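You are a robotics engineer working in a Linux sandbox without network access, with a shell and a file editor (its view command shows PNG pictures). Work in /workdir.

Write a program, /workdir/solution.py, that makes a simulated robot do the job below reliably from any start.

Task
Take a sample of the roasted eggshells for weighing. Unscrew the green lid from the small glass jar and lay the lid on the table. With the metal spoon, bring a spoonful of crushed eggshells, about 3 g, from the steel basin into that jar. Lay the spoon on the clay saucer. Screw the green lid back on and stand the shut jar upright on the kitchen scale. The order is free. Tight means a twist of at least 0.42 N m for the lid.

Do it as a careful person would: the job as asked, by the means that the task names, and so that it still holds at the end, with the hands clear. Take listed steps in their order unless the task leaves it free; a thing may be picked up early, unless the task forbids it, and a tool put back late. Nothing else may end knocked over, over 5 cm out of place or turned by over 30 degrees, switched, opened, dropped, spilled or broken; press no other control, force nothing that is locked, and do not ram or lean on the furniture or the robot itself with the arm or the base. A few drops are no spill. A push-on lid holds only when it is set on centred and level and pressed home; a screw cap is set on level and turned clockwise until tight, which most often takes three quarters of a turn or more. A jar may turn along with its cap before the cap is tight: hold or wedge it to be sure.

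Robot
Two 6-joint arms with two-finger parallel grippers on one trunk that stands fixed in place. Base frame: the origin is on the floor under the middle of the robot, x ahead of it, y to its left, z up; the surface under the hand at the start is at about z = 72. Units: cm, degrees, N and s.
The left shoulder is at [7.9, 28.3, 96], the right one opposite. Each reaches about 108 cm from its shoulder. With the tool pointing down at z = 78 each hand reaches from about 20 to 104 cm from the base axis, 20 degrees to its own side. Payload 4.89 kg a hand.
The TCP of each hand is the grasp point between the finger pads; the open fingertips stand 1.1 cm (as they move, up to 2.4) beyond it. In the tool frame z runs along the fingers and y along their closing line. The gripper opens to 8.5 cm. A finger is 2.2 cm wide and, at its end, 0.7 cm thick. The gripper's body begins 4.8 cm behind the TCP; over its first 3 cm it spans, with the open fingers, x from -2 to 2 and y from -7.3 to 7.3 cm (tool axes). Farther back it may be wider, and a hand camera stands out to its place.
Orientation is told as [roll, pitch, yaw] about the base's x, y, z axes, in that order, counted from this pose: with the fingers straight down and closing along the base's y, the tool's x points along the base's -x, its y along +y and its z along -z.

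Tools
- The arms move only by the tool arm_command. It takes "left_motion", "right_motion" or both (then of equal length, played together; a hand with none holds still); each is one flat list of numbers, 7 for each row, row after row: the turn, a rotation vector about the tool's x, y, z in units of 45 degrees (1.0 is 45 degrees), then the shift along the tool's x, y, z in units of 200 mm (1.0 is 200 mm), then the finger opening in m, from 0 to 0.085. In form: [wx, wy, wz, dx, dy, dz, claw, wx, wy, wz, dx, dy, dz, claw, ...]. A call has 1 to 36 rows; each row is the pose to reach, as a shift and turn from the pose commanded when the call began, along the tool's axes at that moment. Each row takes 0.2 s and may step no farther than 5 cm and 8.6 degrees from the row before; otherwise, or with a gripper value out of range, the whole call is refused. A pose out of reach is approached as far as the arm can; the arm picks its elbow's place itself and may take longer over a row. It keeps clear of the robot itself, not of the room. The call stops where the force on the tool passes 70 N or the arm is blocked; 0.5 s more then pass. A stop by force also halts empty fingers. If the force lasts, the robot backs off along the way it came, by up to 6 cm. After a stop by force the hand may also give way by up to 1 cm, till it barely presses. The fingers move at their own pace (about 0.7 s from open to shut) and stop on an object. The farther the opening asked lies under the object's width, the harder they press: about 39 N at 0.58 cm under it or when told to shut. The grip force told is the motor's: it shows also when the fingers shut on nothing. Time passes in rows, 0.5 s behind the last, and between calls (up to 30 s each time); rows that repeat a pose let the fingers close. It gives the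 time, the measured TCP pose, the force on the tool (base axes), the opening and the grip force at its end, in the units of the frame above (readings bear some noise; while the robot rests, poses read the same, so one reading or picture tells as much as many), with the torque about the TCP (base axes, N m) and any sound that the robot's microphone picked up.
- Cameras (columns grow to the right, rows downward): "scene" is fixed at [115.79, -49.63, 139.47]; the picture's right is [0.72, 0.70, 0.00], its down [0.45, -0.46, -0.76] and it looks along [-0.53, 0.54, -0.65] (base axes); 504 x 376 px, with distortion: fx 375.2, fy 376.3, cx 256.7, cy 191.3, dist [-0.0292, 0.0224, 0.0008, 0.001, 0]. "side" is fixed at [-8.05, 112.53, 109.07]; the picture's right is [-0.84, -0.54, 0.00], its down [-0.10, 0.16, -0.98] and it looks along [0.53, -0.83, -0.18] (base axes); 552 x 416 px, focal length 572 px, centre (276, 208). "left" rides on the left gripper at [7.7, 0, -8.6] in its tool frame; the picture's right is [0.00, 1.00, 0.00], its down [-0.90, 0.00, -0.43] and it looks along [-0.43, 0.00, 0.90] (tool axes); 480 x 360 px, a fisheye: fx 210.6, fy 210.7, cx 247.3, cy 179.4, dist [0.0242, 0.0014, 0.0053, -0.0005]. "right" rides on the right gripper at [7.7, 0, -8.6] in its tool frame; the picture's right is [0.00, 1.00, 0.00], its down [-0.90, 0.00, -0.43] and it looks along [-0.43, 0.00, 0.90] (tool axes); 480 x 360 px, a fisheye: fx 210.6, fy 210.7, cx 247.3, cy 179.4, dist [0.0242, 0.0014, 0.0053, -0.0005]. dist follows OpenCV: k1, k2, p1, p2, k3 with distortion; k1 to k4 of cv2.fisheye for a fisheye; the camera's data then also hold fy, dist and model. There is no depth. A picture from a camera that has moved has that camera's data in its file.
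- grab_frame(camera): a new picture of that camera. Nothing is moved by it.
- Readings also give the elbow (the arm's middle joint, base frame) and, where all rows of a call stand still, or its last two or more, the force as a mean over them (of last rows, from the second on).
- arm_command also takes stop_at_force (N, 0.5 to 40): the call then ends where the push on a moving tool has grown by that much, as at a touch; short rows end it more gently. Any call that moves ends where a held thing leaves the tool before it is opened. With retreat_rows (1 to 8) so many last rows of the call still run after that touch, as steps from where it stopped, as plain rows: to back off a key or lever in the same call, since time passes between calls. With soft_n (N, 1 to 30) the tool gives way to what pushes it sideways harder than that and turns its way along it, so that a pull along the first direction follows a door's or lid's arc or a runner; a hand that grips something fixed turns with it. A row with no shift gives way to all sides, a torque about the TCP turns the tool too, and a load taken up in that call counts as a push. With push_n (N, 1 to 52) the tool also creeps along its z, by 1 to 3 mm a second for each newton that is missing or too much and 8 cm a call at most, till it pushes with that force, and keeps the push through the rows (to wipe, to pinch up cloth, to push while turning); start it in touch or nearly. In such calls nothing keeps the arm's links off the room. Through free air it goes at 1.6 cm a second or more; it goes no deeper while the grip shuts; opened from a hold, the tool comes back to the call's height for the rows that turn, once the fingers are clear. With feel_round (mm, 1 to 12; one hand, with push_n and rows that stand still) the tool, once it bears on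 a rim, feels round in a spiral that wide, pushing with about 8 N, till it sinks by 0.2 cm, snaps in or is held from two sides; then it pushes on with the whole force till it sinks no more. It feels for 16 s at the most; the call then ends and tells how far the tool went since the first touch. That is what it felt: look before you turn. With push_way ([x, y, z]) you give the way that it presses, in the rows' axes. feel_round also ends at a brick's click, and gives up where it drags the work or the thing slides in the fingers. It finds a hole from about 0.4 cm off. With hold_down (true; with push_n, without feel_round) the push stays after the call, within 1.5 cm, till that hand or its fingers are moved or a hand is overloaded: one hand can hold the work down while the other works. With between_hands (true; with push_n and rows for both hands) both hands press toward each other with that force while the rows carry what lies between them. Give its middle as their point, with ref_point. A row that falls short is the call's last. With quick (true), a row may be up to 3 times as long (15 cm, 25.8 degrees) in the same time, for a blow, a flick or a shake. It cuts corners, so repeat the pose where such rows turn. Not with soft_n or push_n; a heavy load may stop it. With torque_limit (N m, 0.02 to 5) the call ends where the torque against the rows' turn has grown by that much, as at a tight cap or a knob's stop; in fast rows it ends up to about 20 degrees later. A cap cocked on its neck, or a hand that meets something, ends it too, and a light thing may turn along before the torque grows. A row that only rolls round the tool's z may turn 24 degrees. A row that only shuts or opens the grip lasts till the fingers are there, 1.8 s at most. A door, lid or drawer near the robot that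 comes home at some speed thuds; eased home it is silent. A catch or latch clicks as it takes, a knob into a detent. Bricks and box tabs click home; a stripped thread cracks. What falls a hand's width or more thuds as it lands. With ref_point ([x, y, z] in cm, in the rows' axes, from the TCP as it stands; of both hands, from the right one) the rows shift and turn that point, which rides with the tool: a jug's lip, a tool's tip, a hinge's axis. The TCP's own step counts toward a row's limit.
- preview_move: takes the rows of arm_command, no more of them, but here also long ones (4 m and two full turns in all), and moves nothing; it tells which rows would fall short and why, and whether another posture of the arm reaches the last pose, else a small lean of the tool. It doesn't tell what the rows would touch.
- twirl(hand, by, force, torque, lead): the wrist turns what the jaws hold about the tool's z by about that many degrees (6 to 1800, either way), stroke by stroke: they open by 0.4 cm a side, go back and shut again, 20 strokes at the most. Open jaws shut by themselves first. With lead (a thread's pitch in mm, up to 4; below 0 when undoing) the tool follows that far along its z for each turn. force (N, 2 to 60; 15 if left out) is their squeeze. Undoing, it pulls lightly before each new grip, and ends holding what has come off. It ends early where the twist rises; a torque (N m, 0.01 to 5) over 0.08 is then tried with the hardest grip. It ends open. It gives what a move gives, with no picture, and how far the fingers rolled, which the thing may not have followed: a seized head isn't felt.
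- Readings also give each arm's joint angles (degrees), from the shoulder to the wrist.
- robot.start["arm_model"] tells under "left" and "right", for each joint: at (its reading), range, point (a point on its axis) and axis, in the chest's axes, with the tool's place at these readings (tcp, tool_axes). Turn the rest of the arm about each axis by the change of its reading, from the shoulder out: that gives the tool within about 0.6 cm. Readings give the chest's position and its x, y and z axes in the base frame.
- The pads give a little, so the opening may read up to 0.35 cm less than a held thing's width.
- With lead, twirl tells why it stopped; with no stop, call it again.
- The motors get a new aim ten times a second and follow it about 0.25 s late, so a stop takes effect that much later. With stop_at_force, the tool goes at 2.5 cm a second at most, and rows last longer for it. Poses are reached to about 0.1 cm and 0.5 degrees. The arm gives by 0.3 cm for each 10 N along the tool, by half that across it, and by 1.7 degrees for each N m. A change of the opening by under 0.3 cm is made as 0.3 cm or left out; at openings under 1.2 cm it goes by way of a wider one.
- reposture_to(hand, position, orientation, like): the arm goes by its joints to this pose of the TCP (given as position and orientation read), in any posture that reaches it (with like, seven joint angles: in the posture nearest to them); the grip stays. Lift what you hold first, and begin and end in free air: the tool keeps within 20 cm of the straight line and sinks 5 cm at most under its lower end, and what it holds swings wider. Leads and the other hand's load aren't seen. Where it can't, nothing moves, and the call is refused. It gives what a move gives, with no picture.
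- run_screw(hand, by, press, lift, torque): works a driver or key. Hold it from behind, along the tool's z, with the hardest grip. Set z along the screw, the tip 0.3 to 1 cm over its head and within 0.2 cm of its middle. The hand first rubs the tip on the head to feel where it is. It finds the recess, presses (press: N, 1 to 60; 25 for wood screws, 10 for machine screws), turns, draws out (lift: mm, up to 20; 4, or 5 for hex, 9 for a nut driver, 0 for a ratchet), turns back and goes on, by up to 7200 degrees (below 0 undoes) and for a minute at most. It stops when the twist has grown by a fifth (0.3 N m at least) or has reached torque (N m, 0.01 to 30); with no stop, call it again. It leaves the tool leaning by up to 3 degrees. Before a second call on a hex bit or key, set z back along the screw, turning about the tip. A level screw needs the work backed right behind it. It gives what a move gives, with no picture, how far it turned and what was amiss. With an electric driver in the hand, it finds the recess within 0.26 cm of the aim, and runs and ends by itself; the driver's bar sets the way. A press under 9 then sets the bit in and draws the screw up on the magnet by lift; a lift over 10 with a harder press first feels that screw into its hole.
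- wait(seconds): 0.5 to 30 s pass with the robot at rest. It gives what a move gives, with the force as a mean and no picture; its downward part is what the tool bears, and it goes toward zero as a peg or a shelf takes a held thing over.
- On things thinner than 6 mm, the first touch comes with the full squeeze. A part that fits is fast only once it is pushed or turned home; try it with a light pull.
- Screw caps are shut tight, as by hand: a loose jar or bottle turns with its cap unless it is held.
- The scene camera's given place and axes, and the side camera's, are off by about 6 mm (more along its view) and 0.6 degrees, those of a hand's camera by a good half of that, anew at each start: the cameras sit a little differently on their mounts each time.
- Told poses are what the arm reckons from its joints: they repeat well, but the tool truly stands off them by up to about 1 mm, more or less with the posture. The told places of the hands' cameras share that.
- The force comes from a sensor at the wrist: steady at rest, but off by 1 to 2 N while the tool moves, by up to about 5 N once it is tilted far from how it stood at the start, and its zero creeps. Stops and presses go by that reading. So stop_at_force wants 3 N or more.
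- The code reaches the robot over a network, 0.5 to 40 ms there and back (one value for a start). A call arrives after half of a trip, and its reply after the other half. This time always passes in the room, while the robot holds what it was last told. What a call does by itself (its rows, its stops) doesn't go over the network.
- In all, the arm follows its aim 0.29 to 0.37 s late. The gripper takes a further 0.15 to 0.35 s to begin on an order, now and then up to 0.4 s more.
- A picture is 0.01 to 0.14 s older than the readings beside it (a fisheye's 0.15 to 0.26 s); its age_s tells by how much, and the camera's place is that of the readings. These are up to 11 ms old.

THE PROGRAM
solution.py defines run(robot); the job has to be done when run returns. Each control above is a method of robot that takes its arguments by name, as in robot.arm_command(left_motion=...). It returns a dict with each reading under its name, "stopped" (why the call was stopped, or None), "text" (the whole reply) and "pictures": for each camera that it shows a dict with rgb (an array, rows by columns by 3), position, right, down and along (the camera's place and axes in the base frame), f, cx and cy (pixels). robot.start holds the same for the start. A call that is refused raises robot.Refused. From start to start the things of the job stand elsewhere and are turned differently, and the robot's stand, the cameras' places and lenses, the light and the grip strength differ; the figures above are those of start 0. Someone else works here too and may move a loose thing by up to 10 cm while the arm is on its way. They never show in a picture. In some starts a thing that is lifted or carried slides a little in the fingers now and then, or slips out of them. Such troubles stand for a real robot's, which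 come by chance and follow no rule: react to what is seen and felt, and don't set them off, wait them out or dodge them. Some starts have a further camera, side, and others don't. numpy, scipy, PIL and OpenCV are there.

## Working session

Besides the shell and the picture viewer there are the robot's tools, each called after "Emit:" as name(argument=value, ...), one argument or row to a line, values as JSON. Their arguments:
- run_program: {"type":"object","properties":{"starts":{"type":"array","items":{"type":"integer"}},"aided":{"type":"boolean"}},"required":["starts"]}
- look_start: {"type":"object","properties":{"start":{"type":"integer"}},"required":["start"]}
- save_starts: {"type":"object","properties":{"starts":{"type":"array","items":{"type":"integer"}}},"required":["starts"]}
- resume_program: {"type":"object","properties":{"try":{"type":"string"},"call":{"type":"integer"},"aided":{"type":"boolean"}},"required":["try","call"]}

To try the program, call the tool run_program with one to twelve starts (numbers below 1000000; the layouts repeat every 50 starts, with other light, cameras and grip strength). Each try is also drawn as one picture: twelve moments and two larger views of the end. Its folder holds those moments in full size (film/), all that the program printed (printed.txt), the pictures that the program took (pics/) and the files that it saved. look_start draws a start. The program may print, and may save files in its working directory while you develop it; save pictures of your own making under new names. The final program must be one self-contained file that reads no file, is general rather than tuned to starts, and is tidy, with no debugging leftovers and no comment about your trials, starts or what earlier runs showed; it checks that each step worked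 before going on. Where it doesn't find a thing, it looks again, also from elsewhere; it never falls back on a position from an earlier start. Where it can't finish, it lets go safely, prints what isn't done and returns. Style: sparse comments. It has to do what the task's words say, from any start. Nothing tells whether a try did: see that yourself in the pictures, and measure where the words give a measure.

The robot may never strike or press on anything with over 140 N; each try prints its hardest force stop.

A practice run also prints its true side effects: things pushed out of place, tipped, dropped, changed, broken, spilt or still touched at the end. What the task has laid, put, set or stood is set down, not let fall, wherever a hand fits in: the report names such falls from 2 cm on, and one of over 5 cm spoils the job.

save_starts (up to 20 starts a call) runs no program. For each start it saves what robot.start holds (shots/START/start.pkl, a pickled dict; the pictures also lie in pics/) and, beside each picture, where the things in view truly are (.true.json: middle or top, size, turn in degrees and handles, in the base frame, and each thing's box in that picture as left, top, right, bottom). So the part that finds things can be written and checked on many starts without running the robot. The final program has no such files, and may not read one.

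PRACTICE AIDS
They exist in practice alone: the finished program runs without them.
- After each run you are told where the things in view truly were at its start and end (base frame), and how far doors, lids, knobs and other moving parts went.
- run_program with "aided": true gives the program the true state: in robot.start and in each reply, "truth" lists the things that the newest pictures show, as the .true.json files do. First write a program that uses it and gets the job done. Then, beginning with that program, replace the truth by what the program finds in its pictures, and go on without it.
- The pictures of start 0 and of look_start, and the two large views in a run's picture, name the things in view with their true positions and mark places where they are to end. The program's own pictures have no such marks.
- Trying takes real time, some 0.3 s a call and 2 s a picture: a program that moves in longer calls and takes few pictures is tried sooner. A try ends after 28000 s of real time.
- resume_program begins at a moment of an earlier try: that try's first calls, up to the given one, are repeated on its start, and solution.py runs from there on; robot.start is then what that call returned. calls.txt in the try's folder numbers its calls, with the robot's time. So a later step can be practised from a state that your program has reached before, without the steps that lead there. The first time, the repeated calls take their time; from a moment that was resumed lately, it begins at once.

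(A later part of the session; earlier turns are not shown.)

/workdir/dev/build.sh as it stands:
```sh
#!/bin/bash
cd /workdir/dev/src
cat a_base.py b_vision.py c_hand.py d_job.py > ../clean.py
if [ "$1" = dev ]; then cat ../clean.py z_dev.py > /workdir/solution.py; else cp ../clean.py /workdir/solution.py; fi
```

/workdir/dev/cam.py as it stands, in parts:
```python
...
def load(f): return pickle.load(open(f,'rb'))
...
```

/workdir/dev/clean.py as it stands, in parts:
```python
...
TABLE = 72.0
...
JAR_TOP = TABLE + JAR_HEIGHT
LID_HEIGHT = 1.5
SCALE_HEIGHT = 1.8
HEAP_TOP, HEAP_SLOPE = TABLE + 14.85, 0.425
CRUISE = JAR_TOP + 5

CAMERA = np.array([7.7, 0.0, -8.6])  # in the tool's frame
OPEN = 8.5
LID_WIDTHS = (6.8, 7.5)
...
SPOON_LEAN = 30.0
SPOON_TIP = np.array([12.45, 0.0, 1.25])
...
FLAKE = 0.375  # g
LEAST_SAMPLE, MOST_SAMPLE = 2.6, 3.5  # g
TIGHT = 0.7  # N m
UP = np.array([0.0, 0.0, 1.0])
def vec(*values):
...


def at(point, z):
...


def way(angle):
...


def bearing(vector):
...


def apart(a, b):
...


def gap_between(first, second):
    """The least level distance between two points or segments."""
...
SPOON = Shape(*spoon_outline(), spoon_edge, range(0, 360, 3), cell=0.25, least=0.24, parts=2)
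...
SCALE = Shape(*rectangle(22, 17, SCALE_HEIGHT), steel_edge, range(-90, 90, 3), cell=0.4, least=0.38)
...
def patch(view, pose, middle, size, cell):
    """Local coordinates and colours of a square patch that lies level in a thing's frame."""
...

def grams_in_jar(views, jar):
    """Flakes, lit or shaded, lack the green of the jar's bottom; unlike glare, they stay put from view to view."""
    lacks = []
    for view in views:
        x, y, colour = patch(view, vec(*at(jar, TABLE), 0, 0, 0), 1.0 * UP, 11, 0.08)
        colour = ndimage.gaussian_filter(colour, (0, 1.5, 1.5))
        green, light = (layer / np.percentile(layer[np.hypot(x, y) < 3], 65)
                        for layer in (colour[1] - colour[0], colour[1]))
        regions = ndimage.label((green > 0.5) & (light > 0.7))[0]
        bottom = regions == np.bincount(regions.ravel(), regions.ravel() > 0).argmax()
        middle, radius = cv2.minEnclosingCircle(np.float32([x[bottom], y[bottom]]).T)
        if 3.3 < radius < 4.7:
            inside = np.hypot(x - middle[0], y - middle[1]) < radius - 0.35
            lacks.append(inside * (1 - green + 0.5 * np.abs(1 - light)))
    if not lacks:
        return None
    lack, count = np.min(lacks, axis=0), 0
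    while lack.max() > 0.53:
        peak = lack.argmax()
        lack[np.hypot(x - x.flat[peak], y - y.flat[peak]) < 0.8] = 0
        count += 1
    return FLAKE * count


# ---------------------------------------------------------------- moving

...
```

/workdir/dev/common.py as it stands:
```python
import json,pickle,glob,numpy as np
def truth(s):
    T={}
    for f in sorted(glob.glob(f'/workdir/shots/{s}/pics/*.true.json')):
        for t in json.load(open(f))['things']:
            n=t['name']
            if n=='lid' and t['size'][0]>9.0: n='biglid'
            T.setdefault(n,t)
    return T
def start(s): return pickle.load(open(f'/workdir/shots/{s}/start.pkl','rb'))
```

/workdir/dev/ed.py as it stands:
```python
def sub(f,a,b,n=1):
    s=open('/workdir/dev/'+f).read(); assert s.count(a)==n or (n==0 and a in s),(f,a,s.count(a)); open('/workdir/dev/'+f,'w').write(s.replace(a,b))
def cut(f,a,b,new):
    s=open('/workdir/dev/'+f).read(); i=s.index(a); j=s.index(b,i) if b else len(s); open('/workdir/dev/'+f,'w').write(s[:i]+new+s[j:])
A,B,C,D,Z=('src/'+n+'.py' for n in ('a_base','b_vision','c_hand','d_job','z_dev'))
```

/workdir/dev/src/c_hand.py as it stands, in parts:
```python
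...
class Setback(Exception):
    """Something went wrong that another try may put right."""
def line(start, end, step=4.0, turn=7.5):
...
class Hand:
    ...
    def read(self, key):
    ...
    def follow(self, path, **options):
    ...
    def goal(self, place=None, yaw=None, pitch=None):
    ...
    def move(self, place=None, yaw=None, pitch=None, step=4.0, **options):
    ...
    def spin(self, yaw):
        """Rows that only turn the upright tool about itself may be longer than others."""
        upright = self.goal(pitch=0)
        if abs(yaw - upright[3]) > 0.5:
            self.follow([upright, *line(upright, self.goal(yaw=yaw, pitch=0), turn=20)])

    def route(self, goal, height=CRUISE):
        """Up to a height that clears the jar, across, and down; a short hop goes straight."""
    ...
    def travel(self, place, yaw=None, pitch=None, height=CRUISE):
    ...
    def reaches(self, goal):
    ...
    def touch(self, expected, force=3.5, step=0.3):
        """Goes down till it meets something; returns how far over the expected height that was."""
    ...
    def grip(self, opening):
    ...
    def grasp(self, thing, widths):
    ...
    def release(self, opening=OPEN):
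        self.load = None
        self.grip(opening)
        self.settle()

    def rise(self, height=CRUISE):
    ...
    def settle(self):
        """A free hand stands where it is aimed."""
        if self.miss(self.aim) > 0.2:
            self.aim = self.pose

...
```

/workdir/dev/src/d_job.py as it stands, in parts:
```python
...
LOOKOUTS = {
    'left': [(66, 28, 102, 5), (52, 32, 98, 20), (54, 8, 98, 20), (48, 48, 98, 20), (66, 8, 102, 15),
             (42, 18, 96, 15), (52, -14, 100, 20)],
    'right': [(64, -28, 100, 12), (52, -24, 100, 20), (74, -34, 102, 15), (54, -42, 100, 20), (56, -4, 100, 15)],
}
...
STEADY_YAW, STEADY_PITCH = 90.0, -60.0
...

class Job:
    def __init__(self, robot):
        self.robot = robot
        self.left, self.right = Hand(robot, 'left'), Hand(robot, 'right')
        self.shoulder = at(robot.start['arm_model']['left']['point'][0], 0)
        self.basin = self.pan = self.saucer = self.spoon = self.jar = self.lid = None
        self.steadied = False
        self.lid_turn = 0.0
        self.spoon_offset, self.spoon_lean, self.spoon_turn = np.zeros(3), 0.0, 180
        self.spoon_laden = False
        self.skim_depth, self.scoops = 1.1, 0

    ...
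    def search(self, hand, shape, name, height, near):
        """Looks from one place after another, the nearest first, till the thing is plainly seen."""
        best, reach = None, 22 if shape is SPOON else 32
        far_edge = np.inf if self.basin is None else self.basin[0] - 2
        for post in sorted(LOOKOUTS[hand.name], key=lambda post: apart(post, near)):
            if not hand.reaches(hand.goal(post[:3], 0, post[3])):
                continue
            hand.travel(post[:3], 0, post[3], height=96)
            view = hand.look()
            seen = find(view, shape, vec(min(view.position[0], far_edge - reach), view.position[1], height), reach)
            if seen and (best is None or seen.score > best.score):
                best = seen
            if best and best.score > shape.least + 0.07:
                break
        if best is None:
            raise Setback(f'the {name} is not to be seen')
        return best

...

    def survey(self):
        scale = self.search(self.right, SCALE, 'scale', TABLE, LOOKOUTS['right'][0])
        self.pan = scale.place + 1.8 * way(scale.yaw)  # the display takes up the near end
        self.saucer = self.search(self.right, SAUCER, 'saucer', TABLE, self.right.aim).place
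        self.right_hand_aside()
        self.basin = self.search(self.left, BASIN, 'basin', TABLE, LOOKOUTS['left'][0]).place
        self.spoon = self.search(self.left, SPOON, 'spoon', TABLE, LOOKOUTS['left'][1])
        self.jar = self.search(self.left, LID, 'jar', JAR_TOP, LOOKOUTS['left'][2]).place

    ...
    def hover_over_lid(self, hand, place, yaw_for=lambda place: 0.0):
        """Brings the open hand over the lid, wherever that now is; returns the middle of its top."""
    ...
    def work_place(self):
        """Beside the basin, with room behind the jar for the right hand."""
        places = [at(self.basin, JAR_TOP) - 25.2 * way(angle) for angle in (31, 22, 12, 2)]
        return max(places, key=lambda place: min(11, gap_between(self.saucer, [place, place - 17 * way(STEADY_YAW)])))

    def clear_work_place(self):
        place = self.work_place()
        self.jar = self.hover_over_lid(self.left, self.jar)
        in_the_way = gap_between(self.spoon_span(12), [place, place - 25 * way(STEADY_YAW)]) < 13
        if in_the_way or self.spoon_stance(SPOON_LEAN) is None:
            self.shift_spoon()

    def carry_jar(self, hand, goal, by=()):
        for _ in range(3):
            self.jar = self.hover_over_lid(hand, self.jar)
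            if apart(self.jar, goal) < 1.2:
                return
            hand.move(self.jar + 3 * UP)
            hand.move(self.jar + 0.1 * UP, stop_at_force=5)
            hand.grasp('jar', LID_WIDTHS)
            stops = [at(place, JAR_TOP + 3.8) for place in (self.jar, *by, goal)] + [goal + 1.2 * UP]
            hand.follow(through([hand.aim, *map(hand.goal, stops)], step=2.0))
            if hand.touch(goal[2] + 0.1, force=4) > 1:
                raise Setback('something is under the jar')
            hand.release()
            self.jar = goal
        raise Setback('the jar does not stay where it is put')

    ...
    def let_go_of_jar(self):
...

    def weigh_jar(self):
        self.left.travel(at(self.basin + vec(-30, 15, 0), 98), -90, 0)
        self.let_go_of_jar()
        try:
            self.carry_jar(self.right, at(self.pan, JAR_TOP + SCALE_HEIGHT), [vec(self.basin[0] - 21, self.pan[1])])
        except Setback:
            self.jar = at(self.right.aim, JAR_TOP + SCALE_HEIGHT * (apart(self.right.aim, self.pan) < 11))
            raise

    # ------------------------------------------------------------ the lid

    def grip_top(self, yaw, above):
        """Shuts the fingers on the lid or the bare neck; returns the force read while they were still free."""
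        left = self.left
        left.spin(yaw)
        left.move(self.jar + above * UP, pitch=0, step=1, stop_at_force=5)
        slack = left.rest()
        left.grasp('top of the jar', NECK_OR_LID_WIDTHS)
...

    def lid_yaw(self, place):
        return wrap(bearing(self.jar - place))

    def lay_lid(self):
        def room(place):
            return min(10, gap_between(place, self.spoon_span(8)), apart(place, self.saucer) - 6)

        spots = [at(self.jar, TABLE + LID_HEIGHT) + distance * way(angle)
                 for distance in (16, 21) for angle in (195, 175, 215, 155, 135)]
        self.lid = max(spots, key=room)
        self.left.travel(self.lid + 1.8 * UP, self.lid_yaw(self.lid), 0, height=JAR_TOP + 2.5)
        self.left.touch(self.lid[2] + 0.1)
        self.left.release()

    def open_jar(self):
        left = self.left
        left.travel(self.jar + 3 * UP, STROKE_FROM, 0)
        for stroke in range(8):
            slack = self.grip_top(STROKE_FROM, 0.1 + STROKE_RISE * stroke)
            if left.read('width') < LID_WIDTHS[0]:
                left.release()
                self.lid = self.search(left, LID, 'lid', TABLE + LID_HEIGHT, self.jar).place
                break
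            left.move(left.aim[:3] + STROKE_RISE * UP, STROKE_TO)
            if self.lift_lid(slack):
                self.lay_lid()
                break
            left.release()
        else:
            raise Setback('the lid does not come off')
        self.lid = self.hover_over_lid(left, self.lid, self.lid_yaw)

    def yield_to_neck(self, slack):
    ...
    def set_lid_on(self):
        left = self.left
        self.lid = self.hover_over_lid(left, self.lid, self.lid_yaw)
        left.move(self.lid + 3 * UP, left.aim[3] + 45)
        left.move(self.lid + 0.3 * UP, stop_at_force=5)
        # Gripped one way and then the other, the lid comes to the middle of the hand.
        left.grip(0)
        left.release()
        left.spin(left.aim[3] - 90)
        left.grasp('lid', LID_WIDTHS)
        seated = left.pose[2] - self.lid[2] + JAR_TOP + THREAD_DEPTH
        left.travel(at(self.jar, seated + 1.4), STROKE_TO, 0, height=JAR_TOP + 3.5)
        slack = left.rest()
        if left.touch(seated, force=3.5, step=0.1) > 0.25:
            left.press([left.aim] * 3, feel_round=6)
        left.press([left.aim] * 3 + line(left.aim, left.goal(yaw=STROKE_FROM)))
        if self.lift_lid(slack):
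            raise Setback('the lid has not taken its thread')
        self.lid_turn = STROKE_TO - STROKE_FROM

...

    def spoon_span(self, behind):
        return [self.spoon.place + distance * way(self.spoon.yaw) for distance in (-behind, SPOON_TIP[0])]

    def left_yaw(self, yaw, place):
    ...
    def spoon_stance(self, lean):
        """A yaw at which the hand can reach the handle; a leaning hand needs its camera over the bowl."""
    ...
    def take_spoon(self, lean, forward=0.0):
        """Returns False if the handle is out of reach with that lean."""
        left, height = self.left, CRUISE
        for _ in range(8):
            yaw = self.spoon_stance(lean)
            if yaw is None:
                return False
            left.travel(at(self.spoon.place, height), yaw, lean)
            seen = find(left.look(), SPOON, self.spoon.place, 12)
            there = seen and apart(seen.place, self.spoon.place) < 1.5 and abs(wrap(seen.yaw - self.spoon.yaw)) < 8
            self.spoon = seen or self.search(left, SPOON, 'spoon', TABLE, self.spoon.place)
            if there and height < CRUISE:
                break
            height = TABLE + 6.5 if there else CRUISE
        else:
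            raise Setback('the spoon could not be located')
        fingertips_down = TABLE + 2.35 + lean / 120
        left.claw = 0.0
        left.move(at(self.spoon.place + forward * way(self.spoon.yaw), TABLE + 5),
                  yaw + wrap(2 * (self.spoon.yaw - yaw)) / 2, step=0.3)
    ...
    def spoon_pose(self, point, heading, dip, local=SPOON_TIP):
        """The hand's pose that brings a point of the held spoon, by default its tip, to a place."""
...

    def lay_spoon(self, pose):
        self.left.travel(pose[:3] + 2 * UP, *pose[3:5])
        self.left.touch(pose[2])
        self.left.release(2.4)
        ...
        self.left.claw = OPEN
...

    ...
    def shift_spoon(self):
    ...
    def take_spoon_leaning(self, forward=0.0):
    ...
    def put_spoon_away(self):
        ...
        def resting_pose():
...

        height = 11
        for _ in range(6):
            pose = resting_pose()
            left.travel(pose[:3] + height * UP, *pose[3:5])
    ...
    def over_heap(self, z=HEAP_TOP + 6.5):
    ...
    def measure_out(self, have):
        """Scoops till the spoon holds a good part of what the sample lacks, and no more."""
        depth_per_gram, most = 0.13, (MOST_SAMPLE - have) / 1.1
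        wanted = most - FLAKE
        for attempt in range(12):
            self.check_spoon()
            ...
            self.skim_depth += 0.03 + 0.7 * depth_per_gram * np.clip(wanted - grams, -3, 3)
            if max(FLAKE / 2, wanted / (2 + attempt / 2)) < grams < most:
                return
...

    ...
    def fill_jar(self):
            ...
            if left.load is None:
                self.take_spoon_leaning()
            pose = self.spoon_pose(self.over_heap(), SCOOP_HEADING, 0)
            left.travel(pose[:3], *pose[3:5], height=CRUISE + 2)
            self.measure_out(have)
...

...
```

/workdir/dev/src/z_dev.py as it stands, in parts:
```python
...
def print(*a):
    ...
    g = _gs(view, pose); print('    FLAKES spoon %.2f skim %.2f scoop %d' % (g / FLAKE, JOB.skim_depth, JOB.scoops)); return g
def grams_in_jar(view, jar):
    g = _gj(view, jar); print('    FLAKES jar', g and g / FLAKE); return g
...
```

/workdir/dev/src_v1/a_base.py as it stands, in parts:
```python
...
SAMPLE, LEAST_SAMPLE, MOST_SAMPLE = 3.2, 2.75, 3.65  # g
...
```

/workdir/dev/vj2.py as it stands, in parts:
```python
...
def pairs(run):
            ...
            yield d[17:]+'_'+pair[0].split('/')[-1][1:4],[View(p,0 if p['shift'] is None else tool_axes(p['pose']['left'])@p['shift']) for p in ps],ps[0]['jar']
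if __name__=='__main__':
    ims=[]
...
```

View /workdir/dev/m.png

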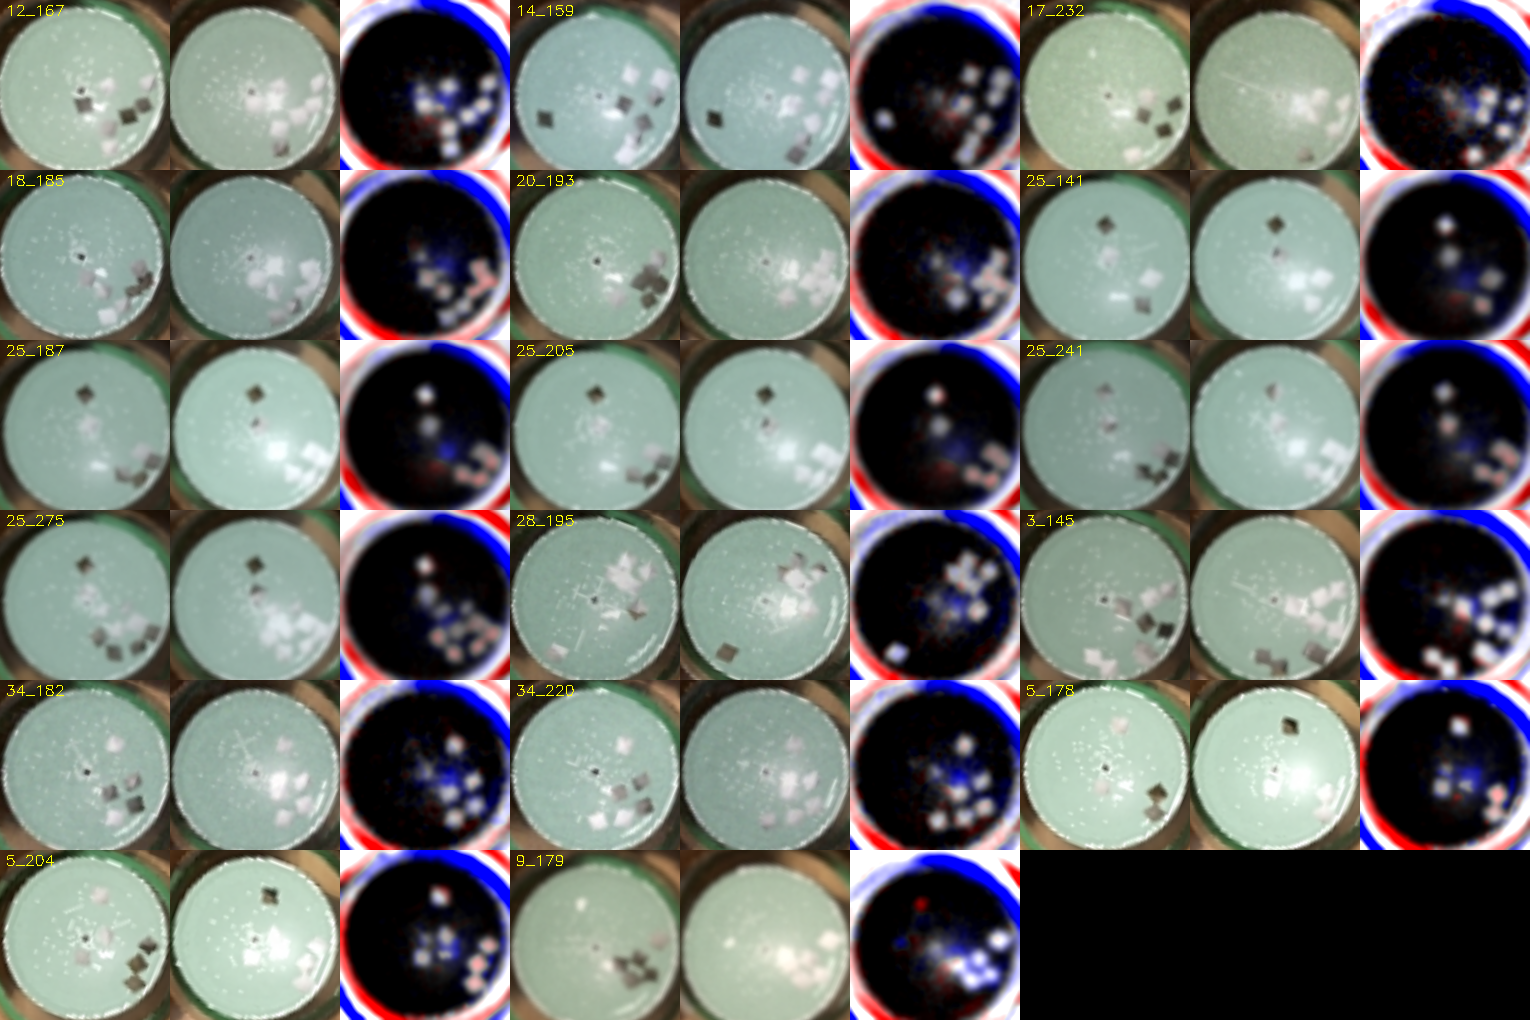

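```bash
cd /workdir/dev; cat > vj3.py <<'EOF'
from vj2 import *
LAB={'12_167':7,'14_159':8,'17_232':5,'18_185':7,'20_193':6,'25_141':4,'25_187':6,'25_205':6,'25_241':6,'25_275':10,'28_195':7,'3_145':9,'34_182':5,'34_220':6,'5_178':4,'5_204':6,'9_179':5}
def peaks(views,jar,rho=0.8,sig=2.0,rad=0.7):
    lacks=[]
    for view in views:
        x,y,colour=patch(view,vec(*at(jar,TABLE),0,0,0),1.0*UP,11,0.08)
        red,light=(ndimage.gaussian_filter(l,sig) for l in colour[:2])
        near=np.hypot(x,y)<3
        red,light=(l/np.median(l[near]) for l in (red,light))
        green=(light-rho*red)/(1-rho)
        green/=np.percentile(green[near],65)
        regions=ndimage.label((green>0.5)&(light>0.7))[0]
        bottom=regions==np.bincount(regions.ravel(),regions.ravel()>0).argmax()
        middle,radius=cv2.minEnclosingCircle(np.float32([x[bottom],y[bottom]]).T)
        if 3.3<radius<4.7:
            lacks.append((np.hypot(x-middle[0],y-middle[1])<radius-0.35)*(1-green))
        else: print('bad radius',radius)
    lack=np.min(lacks,axis=0); P=[]; area=np.clip(lack-0.25,0,None).sum()*.08**2
    while lack.max()>0.2:
        k=lack.argmax(); P.append(lack.max()); lack[np.hypot(x-x.flat[k],y-y.flat[k])<rad]=0
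    return np.array(P),area
if __name__=='__main__':
    np.set_printoptions(precision=2,linewidth=200)
    D=list(pairs('015'))
    for kw in (dict(),dict(sig=1.5),dict(rho=.83,sig=2)):
        print(kw)
        for name,vs,jar in D:
            P,a=peaks(vs,jar,**kw); n=LAB[name]; print(name,n,'area/n %.2f'%(a/n),P[:n],'|',P[n:n+3])
EOF
python vj3.py
```

```text
{}
12_167 7 area/n 0.03 [0.45 0.36 0.34 0.34 0.33 0.33 0.33] | [0.31]
14_159 8 area/n 0.12 [0.72 0.56 0.55 0.54 0.52 0.51 0.5  0.48] | [0.3  0.27 0.2 ]
17_232 5 area/n 0.02 [0.41 0.34 0.31 0.3  0.29] | []
18_185 7 area/n 0.08 [0.59 0.47 0.47 0.42 0.42 0.41 0.41] | [0.35 0.27]
20_193 6 area/n 0.18 [0.63 0.61 0.58 0.55 0.54 0.51] | [0.39 0.38 0.33]
25_141 4 area/n 0.07 [0.8  0.47 0.35 0.35] | [0.21]
25_187 6 area/n 0.07 [0.83 0.46 0.42 0.41 0.39 0.35] | [0.22]
25_205 6 area/n 0.06 [0.76 0.47 0.41 0.41 0.37 0.36] | []
25_241 6 area/n 0.05 [0.58 0.44 0.41 0.41 0.4  0.39] | [0.2]
25_275 10 area/n 0.05 [0.79 0.48 0.46 0.38 0.37 0.37 0.35 0.34 0.33 0.33] | []
28_195 7 area/n 0.14 [0.65 0.57 0.57 0.57 0.56 0.5  0.36] | [0.35 0.33 0.32]
3_145 9 area/n 0.14 [0.75 0.63 0.56 0.52 0.52 0.52 0.5  0.5  0.36] | [0.29 0.26 0.25]
34_182 5 area/n 0.09 [0.54 0.49 0.49 0.49 0.45] | [0.4  0.24 0.22]
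34_220 6 area/n 0.09 [0.51 0.5  0.5  0.5  0.49 0.46] | [0.38 0.24 0.23]
5_178 4 area/n 0.07 [0.54 0.46 0.4  0.36] | [0.3  0.29 0.26]
5_204 6 area/n 0.05 [0.49 0.45 0.41 0.37 0.36 0.36] | [0.3  0.27]
9_179 5 area/n 0.05 [0.42 0.41 0.38 0.36 0.31] | [0.21]
{'sig': 1.5}
12_167 7 area/n 0.04 [0.48 0.38 0.37 0.36 0.35 0.35 0.35] | [0.34 0.2 ]
14_159 8 area/n 0.13 [0.79 0.59 0.58 0.58 0.55 0.53 0.53 0.51] | [0.33 0.28]
17_232 5 area/n 0.02 [0.44 0.36 0.33 0.32 0.31] | []
18_185 7 area/n 0.09 [0.63 0.5  0.47 0.46 0.44 0.43 0.42] | [0.4  0.28]
20_193 6 area/n 0.19 [0.67 0.62 0.6  0.6  0.57 0.51] | [0.44 0.4  0.29]
25_141 4 area/n 0.08 [0.88 0.5  0.37 0.36] | [0.21]
25_187 6 area/n 0.08 [0.91 0.49 0.43 0.41 0.4  0.37] | [0.21]
25_205 6 area/n 0.07 [0.84 0.5  0.42 0.41 0.39 0.37] | []
25_241 6 area/n 0.06 [0.63 0.47 0.42 0.41 0.41 0.39] | [0.21]
25_275 10 area/n 0.06 [0.88 0.51 0.45 0.41 0.39 0.38 0.37 0.36 0.35 0.35] | []
28_195 7 area/n 0.15 [0.69 0.61 0.61 0.58 0.58 0.52 0.38] | [0.38 0.36 0.33]
3_145 9 area/n 0.15 [0.77 0.66 0.59 0.55 0.54 0.54 0.52 0.52 0.43] | [0.33 0.33 0.26]
34_182 5 area/n 0.11 [0.58 0.53 0.52 0.51 0.48] | [0.45 0.23 0.2 ]
34_220 6 area/n 0.10 [0.54 0.54 0.53 0.53 0.53 0.49] | [0.44 0.23 0.21]
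5_178 4 area/n 0.08 [0.58 0.49 0.41 0.37] | [0.35 0.32 0.22]
5_204 6 area/n 0.06 [0.53 0.47 0.43 0.38 0.37 0.37] | [0.35 0.3  0.25]
9_179 5 area/n 0.06 [0.44 0.44 0.39 0.37 0.33] | [0.24 0.23]
{'rho': 0.83, 'sig': 2}
12_167 7 area/n 0.09 [0.57 0.48 0.45 0.45 0.44 0.44 0.43] | [0.38 0.3  0.25]
14_159 8 area/n 0.20 [0.76 0.7  0.69 0.68 0.67 0.67 0.65 0.63] | [0.38 0.37 0.27]
17_232 5 area/n 0.06 [0.53 0.44 0.41 0.4  0.4 ] | [0.26 0.23]
18_185 7 area/n 0.17 [0.7  0.61 0.61 0.57 0.55 0.54 0.53] | [0.43 0.37 0.22]
20_193 6 area/n 0.31 [0.78 0.77 0.75 0.74 0.69 0.64] | [0.55 0.53 0.48]
25_141 4 area/n 0.13 [0.87 0.6  0.47 0.46] | [0.29 0.25 0.22]
25_187 6 area/n 0.13 [0.89 0.59 0.54 0.51 0.51 0.47] | [0.27 0.27 0.23]
25_205 6 area/n 0.12 [0.8  0.59 0.54 0.52 0.49 0.48] | [0.25 0.24 0.21]
25_241 6 area/n 0.12 [0.67 0.55 0.53 0.53 0.51 0.47] | [0.29 0.27 0.25]
25_275 10 area/n 0.12 [0.84 0.61 0.57 0.5  0.49 0.48 0.47 0.46 0.45 0.42] | [0.24]
28_195 7 area/n 0.24 [0.79 0.73 0.73 0.71 0.71 0.65 0.49] | [0.4  0.4  0.32]
3_145 9 area/n 0.23 [0.89 0.8  0.72 0.69 0.68 0.67 0.67 0.64 0.44] | [0.33 0.33 0.32]
34_182 5 area/n 0.18 [0.69 0.66 0.63 0.62 0.6 ] | [0.47 0.27 0.26]
34_220 6 area/n 0.18 [0.67 0.67 0.65 0.63 0.62 0.61] | [0.44 0.31 0.24]
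5_178 4 area/n 0.14 [0.66 0.56 0.5  0.47] | [0.38 0.37 0.31]
5_204 6 area/n 0.12 [0.6  0.56 0.52 0.48 0.47 0.46] | [0.36 0.36 0.25]
9_179 5 area/n 0.13 [0.55 0.53 0.5  0.48 0.43] | [0.28 0.27 0.24]
```

```bash
cd /workdir/dev; python - <<'EOF'
s=open('vj3.py').read()
s=s.replace("        red,light=(l/np.median(l[near]) for l in (red,light))\n        green=(light-rho*red)/(1-rho)\n","        ratio=np.median((light/red)[near]); green=light-red*(rho*ratio)**pw; light=light/np.median(light[near])\n").replace("rad=0.7)","rad=0.7,pw=0.5)").replace("(dict(),dict(sig=1.5),dict(rho=.83,sig=2))","(dict(rho=.85,pw=.5),dict(rho=.85,pw=.35,sig=2.5,rad=.65))")
open('vj3.py','w').write(s)
EOF
python vj3.py
```

```text
{'rho': 0.85, 'pw': 0.5}
12_167 7 area/n 0.30 [0.83 0.79 0.77 0.75 0.74 0.73 0.69] | [0.54 0.53 0.38]
14_159 8 area/n 0.29 [0.85 0.84 0.82 0.82 0.79 0.79 0.78 0.77] | [0.48 0.45 0.31]
17_232 5 area/n 0.26 [0.83 0.73 0.72 0.7  0.7 ] | [0.41 0.4  0.28]
18_185 7 area/n 0.27 [0.84 0.79 0.78 0.74 0.7  0.7  0.69] | [0.5  0.49]
20_193 6 area/n 0.44 [0.97 0.92 0.92 0.9  0.85 0.75] | [0.68 0.67 0.57]
25_141 4 area/n 0.21 [0.92 0.7  0.62 0.59] | [0.32 0.29 0.23]
25_187 6 area/n 0.21 [0.97 0.69 0.69 0.65 0.65 0.61] | [0.36 0.34 0.31]
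25_205 6 area/n 0.20 [0.85 0.7  0.68 0.66 0.64 0.63] | [0.33 0.27 0.26]
25_241 6 area/n 0.20 [0.74 0.68 0.68 0.66 0.64 0.58] | [0.37 0.35 0.29]
25_275 10 area/n 0.19 [0.89 0.71 0.71 0.63 0.62 0.61 0.61 0.6  0.53 0.49] | [0.28 0.24]
28_195 7 area/n 0.37 [0.95 0.93 0.92 0.9  0.88 0.82 0.65] | [0.52 0.46 0.39]
3_145 9 area/n 0.39 [1.15 1.1  1.01 0.98 0.97 0.96 0.95 0.91 0.58] | [0.47 0.42 0.41]
34_182 5 area/n 0.32 [0.92 0.9  0.86 0.86 0.84] | [0.55 0.37 0.29]
34_220 6 area/n 0.33 [0.96 0.91 0.88 0.86 0.85 0.84] | [0.52 0.4  0.38]
5_178 4 area/n 0.32 [0.91 0.79 0.74 0.71] | [0.58 0.47 0.34]
5_204 6 area/n 0.28 [0.85 0.79 0.75 0.72 0.71 0.69] | [0.57 0.45 0.24]
9_179 5 area/n 0.44 [0.97 0.93 0.91 0.89 0.82] | [0.54 0.51 0.33]
{'rho': 0.85, 'pw': 0.35, 'sig': 2.5, 'rad': 0.65}
12_167 7 area/n 0.34 [0.84 0.83 0.82 0.79 0.77 0.73 0.71] | [0.62 0.55 0.43]
14_159 8 area/n 0.27 [0.81 0.81 0.78 0.77 0.75 0.72 0.71 0.71] | [0.49 0.41 0.37]
17_232 5 area/n 0.31 [0.81 0.76 0.75 0.75 0.72] | [0.45 0.41 0.34]
18_185 7 area/n 0.26 [0.78 0.77 0.73 0.72 0.68 0.66 0.65] | [0.49 0.44 0.38]
20_193 6 area/n 0.43 [0.96 0.9  0.85 0.83 0.83 0.83] | [0.66 0.64 0.54]
25_141 4 area/n 0.19 [0.82 0.65 0.6  0.57] | [0.32 0.32 0.3 ]
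25_187 6 area/n 0.20 [0.86 0.7  0.65 0.65 0.65 0.59] | [0.43 0.41 0.35]
25_205 6 area/n 0.19 [0.76 0.69 0.66 0.65 0.63 0.6 ] | [0.41 0.37 0.33]
25_241 6 area/n 0.20 [0.67 0.66 0.66 0.66 0.64 0.61] | [0.4  0.36 0.35]
25_275 10 area/n 0.18 [0.79 0.72 0.66 0.61 0.6  0.59 0.58 0.58 0.49 0.46] | [0.42 0.34 0.28]
28_195 7 area/n 0.37 [0.93 0.89 0.89 0.89 0.82 0.82 0.61] | [0.52 0.49 0.46]
3_145 9 area/n 0.40 [1.14 1.08 1.   0.99 0.95 0.94 0.91 0.89 0.58] | [0.56 0.54 0.53]
34_182 5 area/n 0.32 [0.87 0.84 0.83 0.83 0.79] | [0.51 0.42 0.36]
34_220 6 area/n 0.34 [0.93 0.87 0.85 0.84 0.81 0.78] | [0.46 0.45 0.45]
5_178 4 area/n 0.34 [0.88 0.8  0.77 0.73] | [0.55 0.44 0.4 ]
5_204 6 area/n 0.30 [0.83 0.81 0.78 0.73 0.73 0.7 ] | [0.55 0.42 0.38]
9_179 5 area/n 0.51 [1.06 1.01 0.98 0.93 0.9 ] | [0.67 0.53 0.49]
```

```bash
cd /workdir/dev; for r in ../runs/015_*; do echo "$(basename $r): $(./lg $(basename $r) | grep -E '^[0-9]+ screw_tight' | awk '$19<8{printf "%s(%s) ", $11,$17}' | tr -d ']') $(./lg $(basename $r) | grep -A1 -E '^[0-9]+ shut_jar' | grep FIND | cut -c1-70)"; done; for r in ../runs/015_*; do echo "$(basename $r): $(grep -h 'heard' $r/log.txt | sed -E 's/^([0-9]+) ([a-z_>]+) .*(heard: [a-z ,]+).*/\1 \2 \3/' | tr '\n' ';')  $(grep -h 'out of reach' $r/log.txt | sed -E 's/^([0-9]+) ([a-z_>]+) .*(row [0-9]+: .*)/\1 \2 \3/' | cut -c1-120| tr '\n' ';')"; done
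```

```text
015_start12: -134.8(0.04) -119.4(-0.46) -120.9(0.34) -123.4(0.55) -126.3(0.62) -129.4(0.71) -128.9(0.51)   FIND lid [62.96 17.45 83.1 ] yaw 0.0 score 0.43 z 83.38 TRUE [63. 17.
015_start14: -134.7(0.02) -119.0(-0.46) -120.3(0.4) -123.2(0.55) -125.8(0.62) -128.8(0.71) -131.6(0.8) -131.3(0.54)   FIND lid [54.01 11.56 83.1 ] yaw 0.0 score 0.45 z 83.23 TRUE [54.1 11
015_start17: -135.0(0.08) -118.8(-0.47) -120.2(0.35) -123.0(0.54) -125.7(0.61) -128.7(0.68) -131.6(0.77) -131.1(0.4)   FIND lid [58.47 22.49 83.1 ] yaw 0.0 score 0.47 z 83.25 TRUE [58.5 22
015_start18:  
015_start20: -134.8(0.08) -119.9(-0.49) -121.2(0.23) -123.8(0.56) -126.7(0.63) -129.6(0.71) -132.5(0.78) -132.0(0.57)   FIND lid [63.72 22.32 83.1 ] yaw 0.0 score 0.43 z 83.21 TRUE [63.8 22
015_start25: -135.2(0.06) -118.3(-0.45) -119.7(0.34) -122.4(0.5) -125.2(0.57) -128.2(0.67) -131.0(0.75) -130.6(0.56)   FIND lid [54.96 24.05 83.1 ] yaw 0.0 score 0.50 z 83.31 TRUE [54.9 24
015_start28: -135.3(0.08) -119.0(-0.46) -120.4(0.29) -123.0(0.52) -125.7(0.59) -128.7(0.69) -131.5(0.77) -131.1(0.55)   FIND lid [53.3 16.86 83.1 ] yaw 0.0 score 0.48 z 83.35 TRUE [53.1 17.
015_start3: -135.2(0.1) -120.2(-0.47) -121.6(0.2) -124.2(0.54) -127.1(0.61) -130.1(0.7) -132.8(0.8) -132.4(0.55)   FIND lid [58.44 17.71 83.1 ] yaw 0.0 score 0.49 z 83.42 TRUE [58.6 17
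015_start34: -134.8(0.05) -119.3(-0.49) -120.5(0.29) -123.1(0.52) -126.0(0.62) -128.9(0.69) -128.5(0.4)   FIND lid [54.2 22.15 83.1 ] yaw 0.0 score 0.46 z 83.37 TRUE [54.1 22.
015_start5: -135.3(0.04) -118.3(-0.48) -119.5(0.33) -122.5(0.5) -125.1(0.58) -128.1(0.68) -130.9(0.76) -130.5(0.55)   FIND lid [62.76 17.34 83.1 ] yaw 0.0 score 0.50 z 83.09 TRUE [62.9 17
015_start8:  
015_start9: -135.3(0.07) -118.7(-0.47) -120.0(0.22) -122.7(0.53) -125.3(0.61) -128.4(0.69) -131.1(0.77) -130.7(0.53)   FIND lid [62.35 12.3 83.1 ] yaw 0.0 score 0.49 z 83.05 TRUE [62.5 12.
015_start12:   
015_start14:   
015_start17: 57 park_spoon>lay_spoon heard: thud;183 park_spoon>lay_spoon heard: thud;  
015_start18:   
015_start20: 135 fill_jar heard: thud;  
015_start25:   
015_start28:   
015_start3:   
015_start34:   
015_start5:   
015_start8: 53 park_spoon>lay_spoon heard: thud;  227 shift_spoon>slide_spoon row 2: the arm would meet the other arm; short by 3.4 cm and 5.0 degrees)'];233 shift_spoon>slide_spoon row 2: the arm would meet the other arm; short by 3.7 cm and 6.0 degrees)'];239 shift_spoon>slide_spoon row 2: the arm would meet the other arm; short by 3.7 cm and 6.0 degrees)'];244 let_go_of_jar row 2: the arm would meet the other arm; short by 1.3 cm and 0.0 degrees)'];245 let_go_of_jar row 1: the arm would meet the other arm; short by 2.8 cm and 0.0 degrees)'];246  t 303.6 l [51.72, -12.86, 99.92] [-0.3, 19.4, -2.7] F [0.5, -0.2, 0.5] Tz -0.02 w 8.51 0.0 !! ['left hand out of re;
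015_start9:   
```

```bash
cd /workdir/dev; python - <<'EOF'
import pickle,glob,numpy as np
# moves of things between pictures that the robot did not touch
for d in sorted(glob.glob('../runs/01[145]_start*')):
    last={}; out=[]
    for f in sorted(glob.glob(d+'/p*.pkl')):
        p=pickle.load(open(f,'rb'))
        for t in p.get('truth') or []:
            n=t['name']
            if n=='lid' and t['size'][0]>9: n='big'
            if 'centre' not in t: continue
            c=np.array(t['centre'])
            if n in last and np.linalg.norm(c-last[n])>1.5 and (n not in('spoon','lid','sample jar') or (np.linalg.norm(c-last[n])<11 and abs(c[2]-last[n][2])<.3 and c[2]<80)): out.append(f"{f.split('/')[-1][1:-4]} {n} {last[n][:2]}->{c[:2]}")
            last[n]=c
    if out: print(d[8:],out)
EOF
```

```text
014_start17 ['080_hover_over_lid sample jar [59.6 -2.5]->[59.2  2.8]']
014_start21 ['091_hover_over_lid sample jar [65.5  4.2]->[63.5  9.2]', '103_hover_over_lid sample jar [63.5  9.2]->[58.5 17.4]']
014_start28 ['065_hover_over_lid spoon [47.6 30.4]->[45.5 40.4]']
014_start3 ['119_take_spoon spoon [46.8 43.8]->[44.3 52.7]']
014_start31 ['068_hover_over_lid spoon [40.  41.4]->[50.6 40.2]']
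014_start5 ['058_hover_over_lid sample jar [59.4 13.4]->[63.1 17.4]']
015_start17 ['065_hover_over_lid spoon [43.1 38.1]->[44.7 38.4]', '191_take_spoon spoon [44.7 38.4]->[51.4 45.2]']
015_start18 ['061_hover_over_lid sample jar [55.3 19.7]->[58.8 12.1]']
015_start20 ['142_take_spoon spoon [49.  57.6]->[50.5 52.1]']
015_start28 ['072_hover_over_lid spoon [47.6 30.4]->[45.5 40.3]']
015_start5 ['057_hover_over_lid sample jar [59.4 13.4]->[63.1 17.4]', '304_take_spoon spoon [55.5 41.1]->[59.8 48.1]']
015_start8 ['062_hover_over_lid spoon [41.3 23.5]->[42.9 29.7]', '195_take_spoon lid [37.5 17.2]->[35.1  7.9]']
015_start9 ['069_hover_over_lid sample jar [58.9 19.7]->[62.8 12. ]']
```

```bash
cd /workdir/dev; rm -rf src_v2; cp -r src src_v2; cat > e.py <<'EOF'
from ed import *
sub(A,'LEAST_SAMPLE, MOST_SAMPLE = 2.6, 3.5  # g','LEAST_SAMPLE, SAMPLE, MOST_SAMPLE = 2.6, 3.0, 3.6  # g')
sub(A,'CRUISE = JAR_TOP + 5\n','CRUISE = JAR_TOP + 5\nLOW = TABLE + 6.5\n')
cut(B,'def grams_in_jar','',
'''def grams_in_jar(views, jar):
    """Flakes, lit or shaded, lack the green of the jar's bottom; unlike glare, they stay put from view to view."""
    lacks = []
    for view in views:
        x, y, colour = patch(view, vec(*at(jar, TABLE), 0, 0, 0), 1.0 * UP, 11, 0.08)
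        red, green, _ = ndimage.gaussian_filter(colour, (0, 2, 2))
        central = np.hypot(x, y) < 3
        tint = green - red * np.sqrt(0.85 * np.median(green[central]) / np.median(red[central]))
        tint /= np.percentile(tint[central], 65)
        regions = ndimage.label((tint > 0.5) & (green > 0.7 * np.median(green[central])))[0]
        bottom = regions == np.bincount(regions.ravel(), regions.ravel() > 0).argmax()
        middle, radius = cv2.minEnclosingCircle(np.float32([x[bottom], y[bottom]]).T)
        if 3.3 < radius < 4.7:
            lacks.append((np.hypot(x - middle[0], y - middle[1]) < radius - 0.35) * (1 - tint))
    if not lacks:
        return None
    lack, peaks = np.min(lacks, axis=0), []
    for _ in range(30):
        peak = lack.argmax()
        peaks.append(lack.flat[peak])
        lack[np.hypot(x - x.flat[peak], y - y.flat[peak]) < 0.7] = 0
    return FLAKE * sum(peak > max(0.5, 0.78 * peaks[2]) for peak in peaks)


''')
sub(C,'''            self.follow([upright, *line(upright, self.goal(yaw=yaw, pitch=0), turn=20)])
''','''            self.follow([upright, *line(upright, self.goal(yaw=yaw, pitch=0), turn=20)])
            self.settle()
''')
sub(C,'''        self.grip(opening)
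        self.settle()
''','''        self.grip(opening)
''')
sub(C,'"""A free hand stands where it is aimed."""','"""After a move through free air the hand stands where it is aimed."""')

sub(D,'''        for post in sorted(LOOKOUTS[hand.name], key=lambda post: apart(post, near)):
            if not hand.reaches(hand.goal(post[:3], 0, post[3])):
''','''        for post in sorted(LOOKOUTS[hand.name], key=lambda post: apart(post, near)):
            over_other_arm = self.steadied and post[1] < self.jar[1] - 10
            if over_other_arm or not hand.reaches(hand.goal(post[:3], 0, post[3])):
''')
sub(D,'''    def survey(self):
        scale = self.search(self.right, SCALE, 'scale', TABLE, LOOKOUTS['right'][0])
        self.pan = scale.place + 1.8 * way(scale.yaw)  # the display takes up the near end
''','''    def find_pan(self):
        scale = self.search(self.right, SCALE, 'scale', TABLE, LOOKOUTS['right'][0])
        self.pan = scale.place + 1.8 * way(scale.yaw)  # the display takes up the near end

    def survey(self):
        self.find_pan()
''')
sub(D,'''        self.spoon = self.search(self.left, SPOON, 'spoon', TABLE, LOOKOUTS['left'][1])
        self.jar =''','''        self.jar =''')
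sub(D,'''class Job:''','''def right_hand_span(jar, length=25):
    """The room that the right hand takes up when it steadies the jar."""
    return [jar, jar - length * way(STEADY_YAW)]


class Job:''')
sub(D,'gap_between(self.saucer, [place, place - 17 * way(STEADY_YAW)])','gap_between(self.saucer, right_hand_span(place, 17))')
cut(D,'    def clear_work_place','    def carry_jar','''    def clear_work_place(self):
        self.jar = self.hover_over_lid(self.left, self.jar)
        self.spoon = self.search(self.left, SPOON, 'spoon', TABLE, LOOKOUTS['left'][1])
        in_the_way = gap_between(self.spoon_span(), right_hand_span(self.work_place())) < 18
        if in_the_way or self.spoon_stance(SPOON_LEAN) is None:
            self.shift_spoon()

''')
cut(D,'    def weigh_jar','    # ------------------------------------------------------------ the lid','''    def weigh_jar(self):
        self.left.travel(at(self.basin + vec(-30, 15, 0), 98), -90, 0)
        self.let_go_of_jar()
        self.find_pan()
        try:
            self.carry_jar(self.right, at(self.pan, JAR_TOP + SCALE_HEIGHT), [vec(self.basin[0] - 21, self.pan[1])])
        except Setback:
            self.jar = at(self.right.aim, JAR_TOP + SCALE_HEIGHT * (apart(self.right.aim, self.pan) < 11))
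            raise
        self.find_pan()
        if apart(self.jar, self.pan) > 3:
            raise Setback('the jar is not in the middle of the pan')

''')
cut(D,'    def lid_yaw','    def open_jar','''    def lid_yaw(self, place):
        """The camera points away from the jar and the right hand."""
        return bearing(vec(self.jar[0] - place[0], min(0, self.jar[1] - place[1])))

    def lay_lid(self):
        def room(place):
            return min(10, gap_between(place, self.spoon_span()), apart(place, self.saucer) - 6)

        left = self.left
        self.lid = max((at(self.jar + vec(-17, y, 0), TABLE + LID_HEIGHT) for y in (0, -6, 6, -12, 12, 18)), key=room)
        left.travel(self.lid + 1.8 * UP, self.lid_yaw(self.lid), 0, height=max(left.aim[2], LOW))
        left.touch(self.lid[2] + 0.1)
        left.release()

    def take_lid(self):
        left = self.left
        self.lid = self.hover_over_lid(left, self.lid, self.lid_yaw)
        cramped = gap_between(self.lid, right_hand_span(self.jar)) < 15.5
        left.move(self.lid + 3 * UP, left.aim[3] + (0 if cramped else 45))
        left.move(self.lid + 0.3 * UP, stop_at_force=5)
        left.grasp('lid', LID_WIDTHS)
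        if cramped:
            raise Setback('the lid must lie farther from the right hand')
        # Gripped one way and then the other, the lid comes to the middle of the hand.
        left.release()
        left.spin(left.aim[3] - 90)
        left.grasp('lid', LID_WIDTHS)

''')
cut(D,'''        self.lid = self.hover_over_lid(left, self.lid, self.lid_yaw)
        left.move(self.lid + 3 * UP, left.aim[3] + 45)''','''        seated = left.pose''','''        self.take_lid()
''')
sub(D,'''    def spoon_span(self, behind):
        return [self.spoon.place + distance * way(self.spoon.yaw) for distance in (-behind, SPOON_TIP[0])]
''','''    def spoon_span(self):
        return [self.spoon.place + side * SPOON_TIP[0] * way(self.spoon.yaw) for side in (-1, 1)]
''')
sub(D,'''            left.travel(at(self.spoon.place, height), yaw, lean)
''','''            left.travel(at(self.spoon.place, CRUISE), yaw, lean)
            if height < CRUISE:
                left.move(at(self.spoon.place, height), stop_at_force=6)
''')
sub(D,"height = TABLE + 6.5 if there else CRUISE","height = LOW if there else CRUISE")
sub(D,'''    def lay_spoon(self, pose):
        self.left.travel(pose[:3] + 2 * UP, *pose[3:5])
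''','''    def carry_spoon(self, pose, above):
        """Keeps low over the table where the way is free."""
        obstacles = [(self.basin, 20), ([self.basin + vec(0, y, 0) for y in (-60, 40)], 11),
                     (right_hand_span(self.jar) if self.steadied else self.jar, 11)]
        spans = [[step[:3] + end * way(step[3] - self.spoon_turn) for end in (-8, SPOON_TIP[0])]
                 for step in line(self.left.aim, pose)]
        free = all(gap_between(span, thing) > margin for span in spans for thing, margin in obstacles)
        self.left.travel(pose[:3] + above * UP, *pose[3:5], height=LOW if free else CRUISE)

    def lay_spoon(self, pose):
        self.carry_spoon(pose, 2)
''')
sub(D,'''        height = 11
        for _ in range(6):
''','''        self.carry_spoon(resting_pose(), 4)
        height = 11
        for _ in range(6):
''')
sub(D,'''        depth_per_gram, most = 0.13, (MOST_SAMPLE - have) / 1.1
        wanted = most - FLAKE
''','''        depth_per_gram, wanted = 0.13, SAMPLE - have
''')
sub(D,'< grams < most:','< grams < MOST_SAMPLE - have:')
sub(D,'self.skim_depth, self.scoops = 1.1, 0','self.skim_depth, self.scoops = 1.1, 0')
sub(D,'''                self.take_spoon_leaning()
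            pose = self.spoon_pose(self.over_heap()''','''                self.take_spoon_leaning()
                self.carry_spoon(self.spoon_pose(self.basin + vec(-28, 4, 0), 60, 0, np.zeros(3)), 4)
            pose = self.spoon_pose(self.over_heap()''')
EOF
python e.py; ./build.sh dev; python mock.py 'range(6)' 0;  python mock.py 'range(6,12)' 0.002; python - <<'EOF'
from vj2 import *
from vj3 import LAB
print([(LAB[n],grams_in_jar(v,j)/FLAKE) for n,v,j in pairs('015')])
EOF
```

```text
0 t 329 calls 301 pics 44 ['Done.']
1 t 321 calls 297 pics 43 ['Done.']
2 t 472 calls 392 pics 62 ['Done.']
3 t 318 calls 291 pics 42 ['Done.']
4 t 316 calls 290 pics 44 ['Done.']
5 t 336 calls 301 pics 44 ['Done.']
6 t 340 calls 315 pics 50 ['Trying to spoon the sample into the jar: the left arm stopped: blocked.', 'Done.']
7 t 609 calls 491 pics 83 ['Trying to spoon the sample into the jar: the left arm stopped: blocked.', 'Done.']
8 t 359 calls 328 pics 48 ['Trying to steady the jar: the jar has moved.', 'Done.']
9 t 372 calls 347 pics 54 ['Trying to take the lid off: the left arm stopped: blocked.', 'Done.']
10 t 466 calls 410 pics 62 ['Trying to spoon the sample into the jar: the left arm stopped: blocked.', 'Trying to stand the jar on the scale: the right arm stopped: blocked.', 'Done.']
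11 t 341 calls 317 pics 48 ['Done.']
[(7, np.float64(7.0)), (8, np.float64(8.0)), (5, np.float64(5.0)), (7, np.float64(7.0)), (6, np.float64(6.0)), (4, np.float64(4.0)), (6, np.float64(6.0)), (6, np.float64(6.0)), (6, np.float64(6.0)), (10, np.float64(8.0)), (7, np.float64(6.0)), (9, np.float64(8.0)), (5, np.float64(5.0)), (6, np.float64(6.0)), (4, np.float64(4.0)), (6, np.float64(6.0)), (5, np.float64(5.0))]
```

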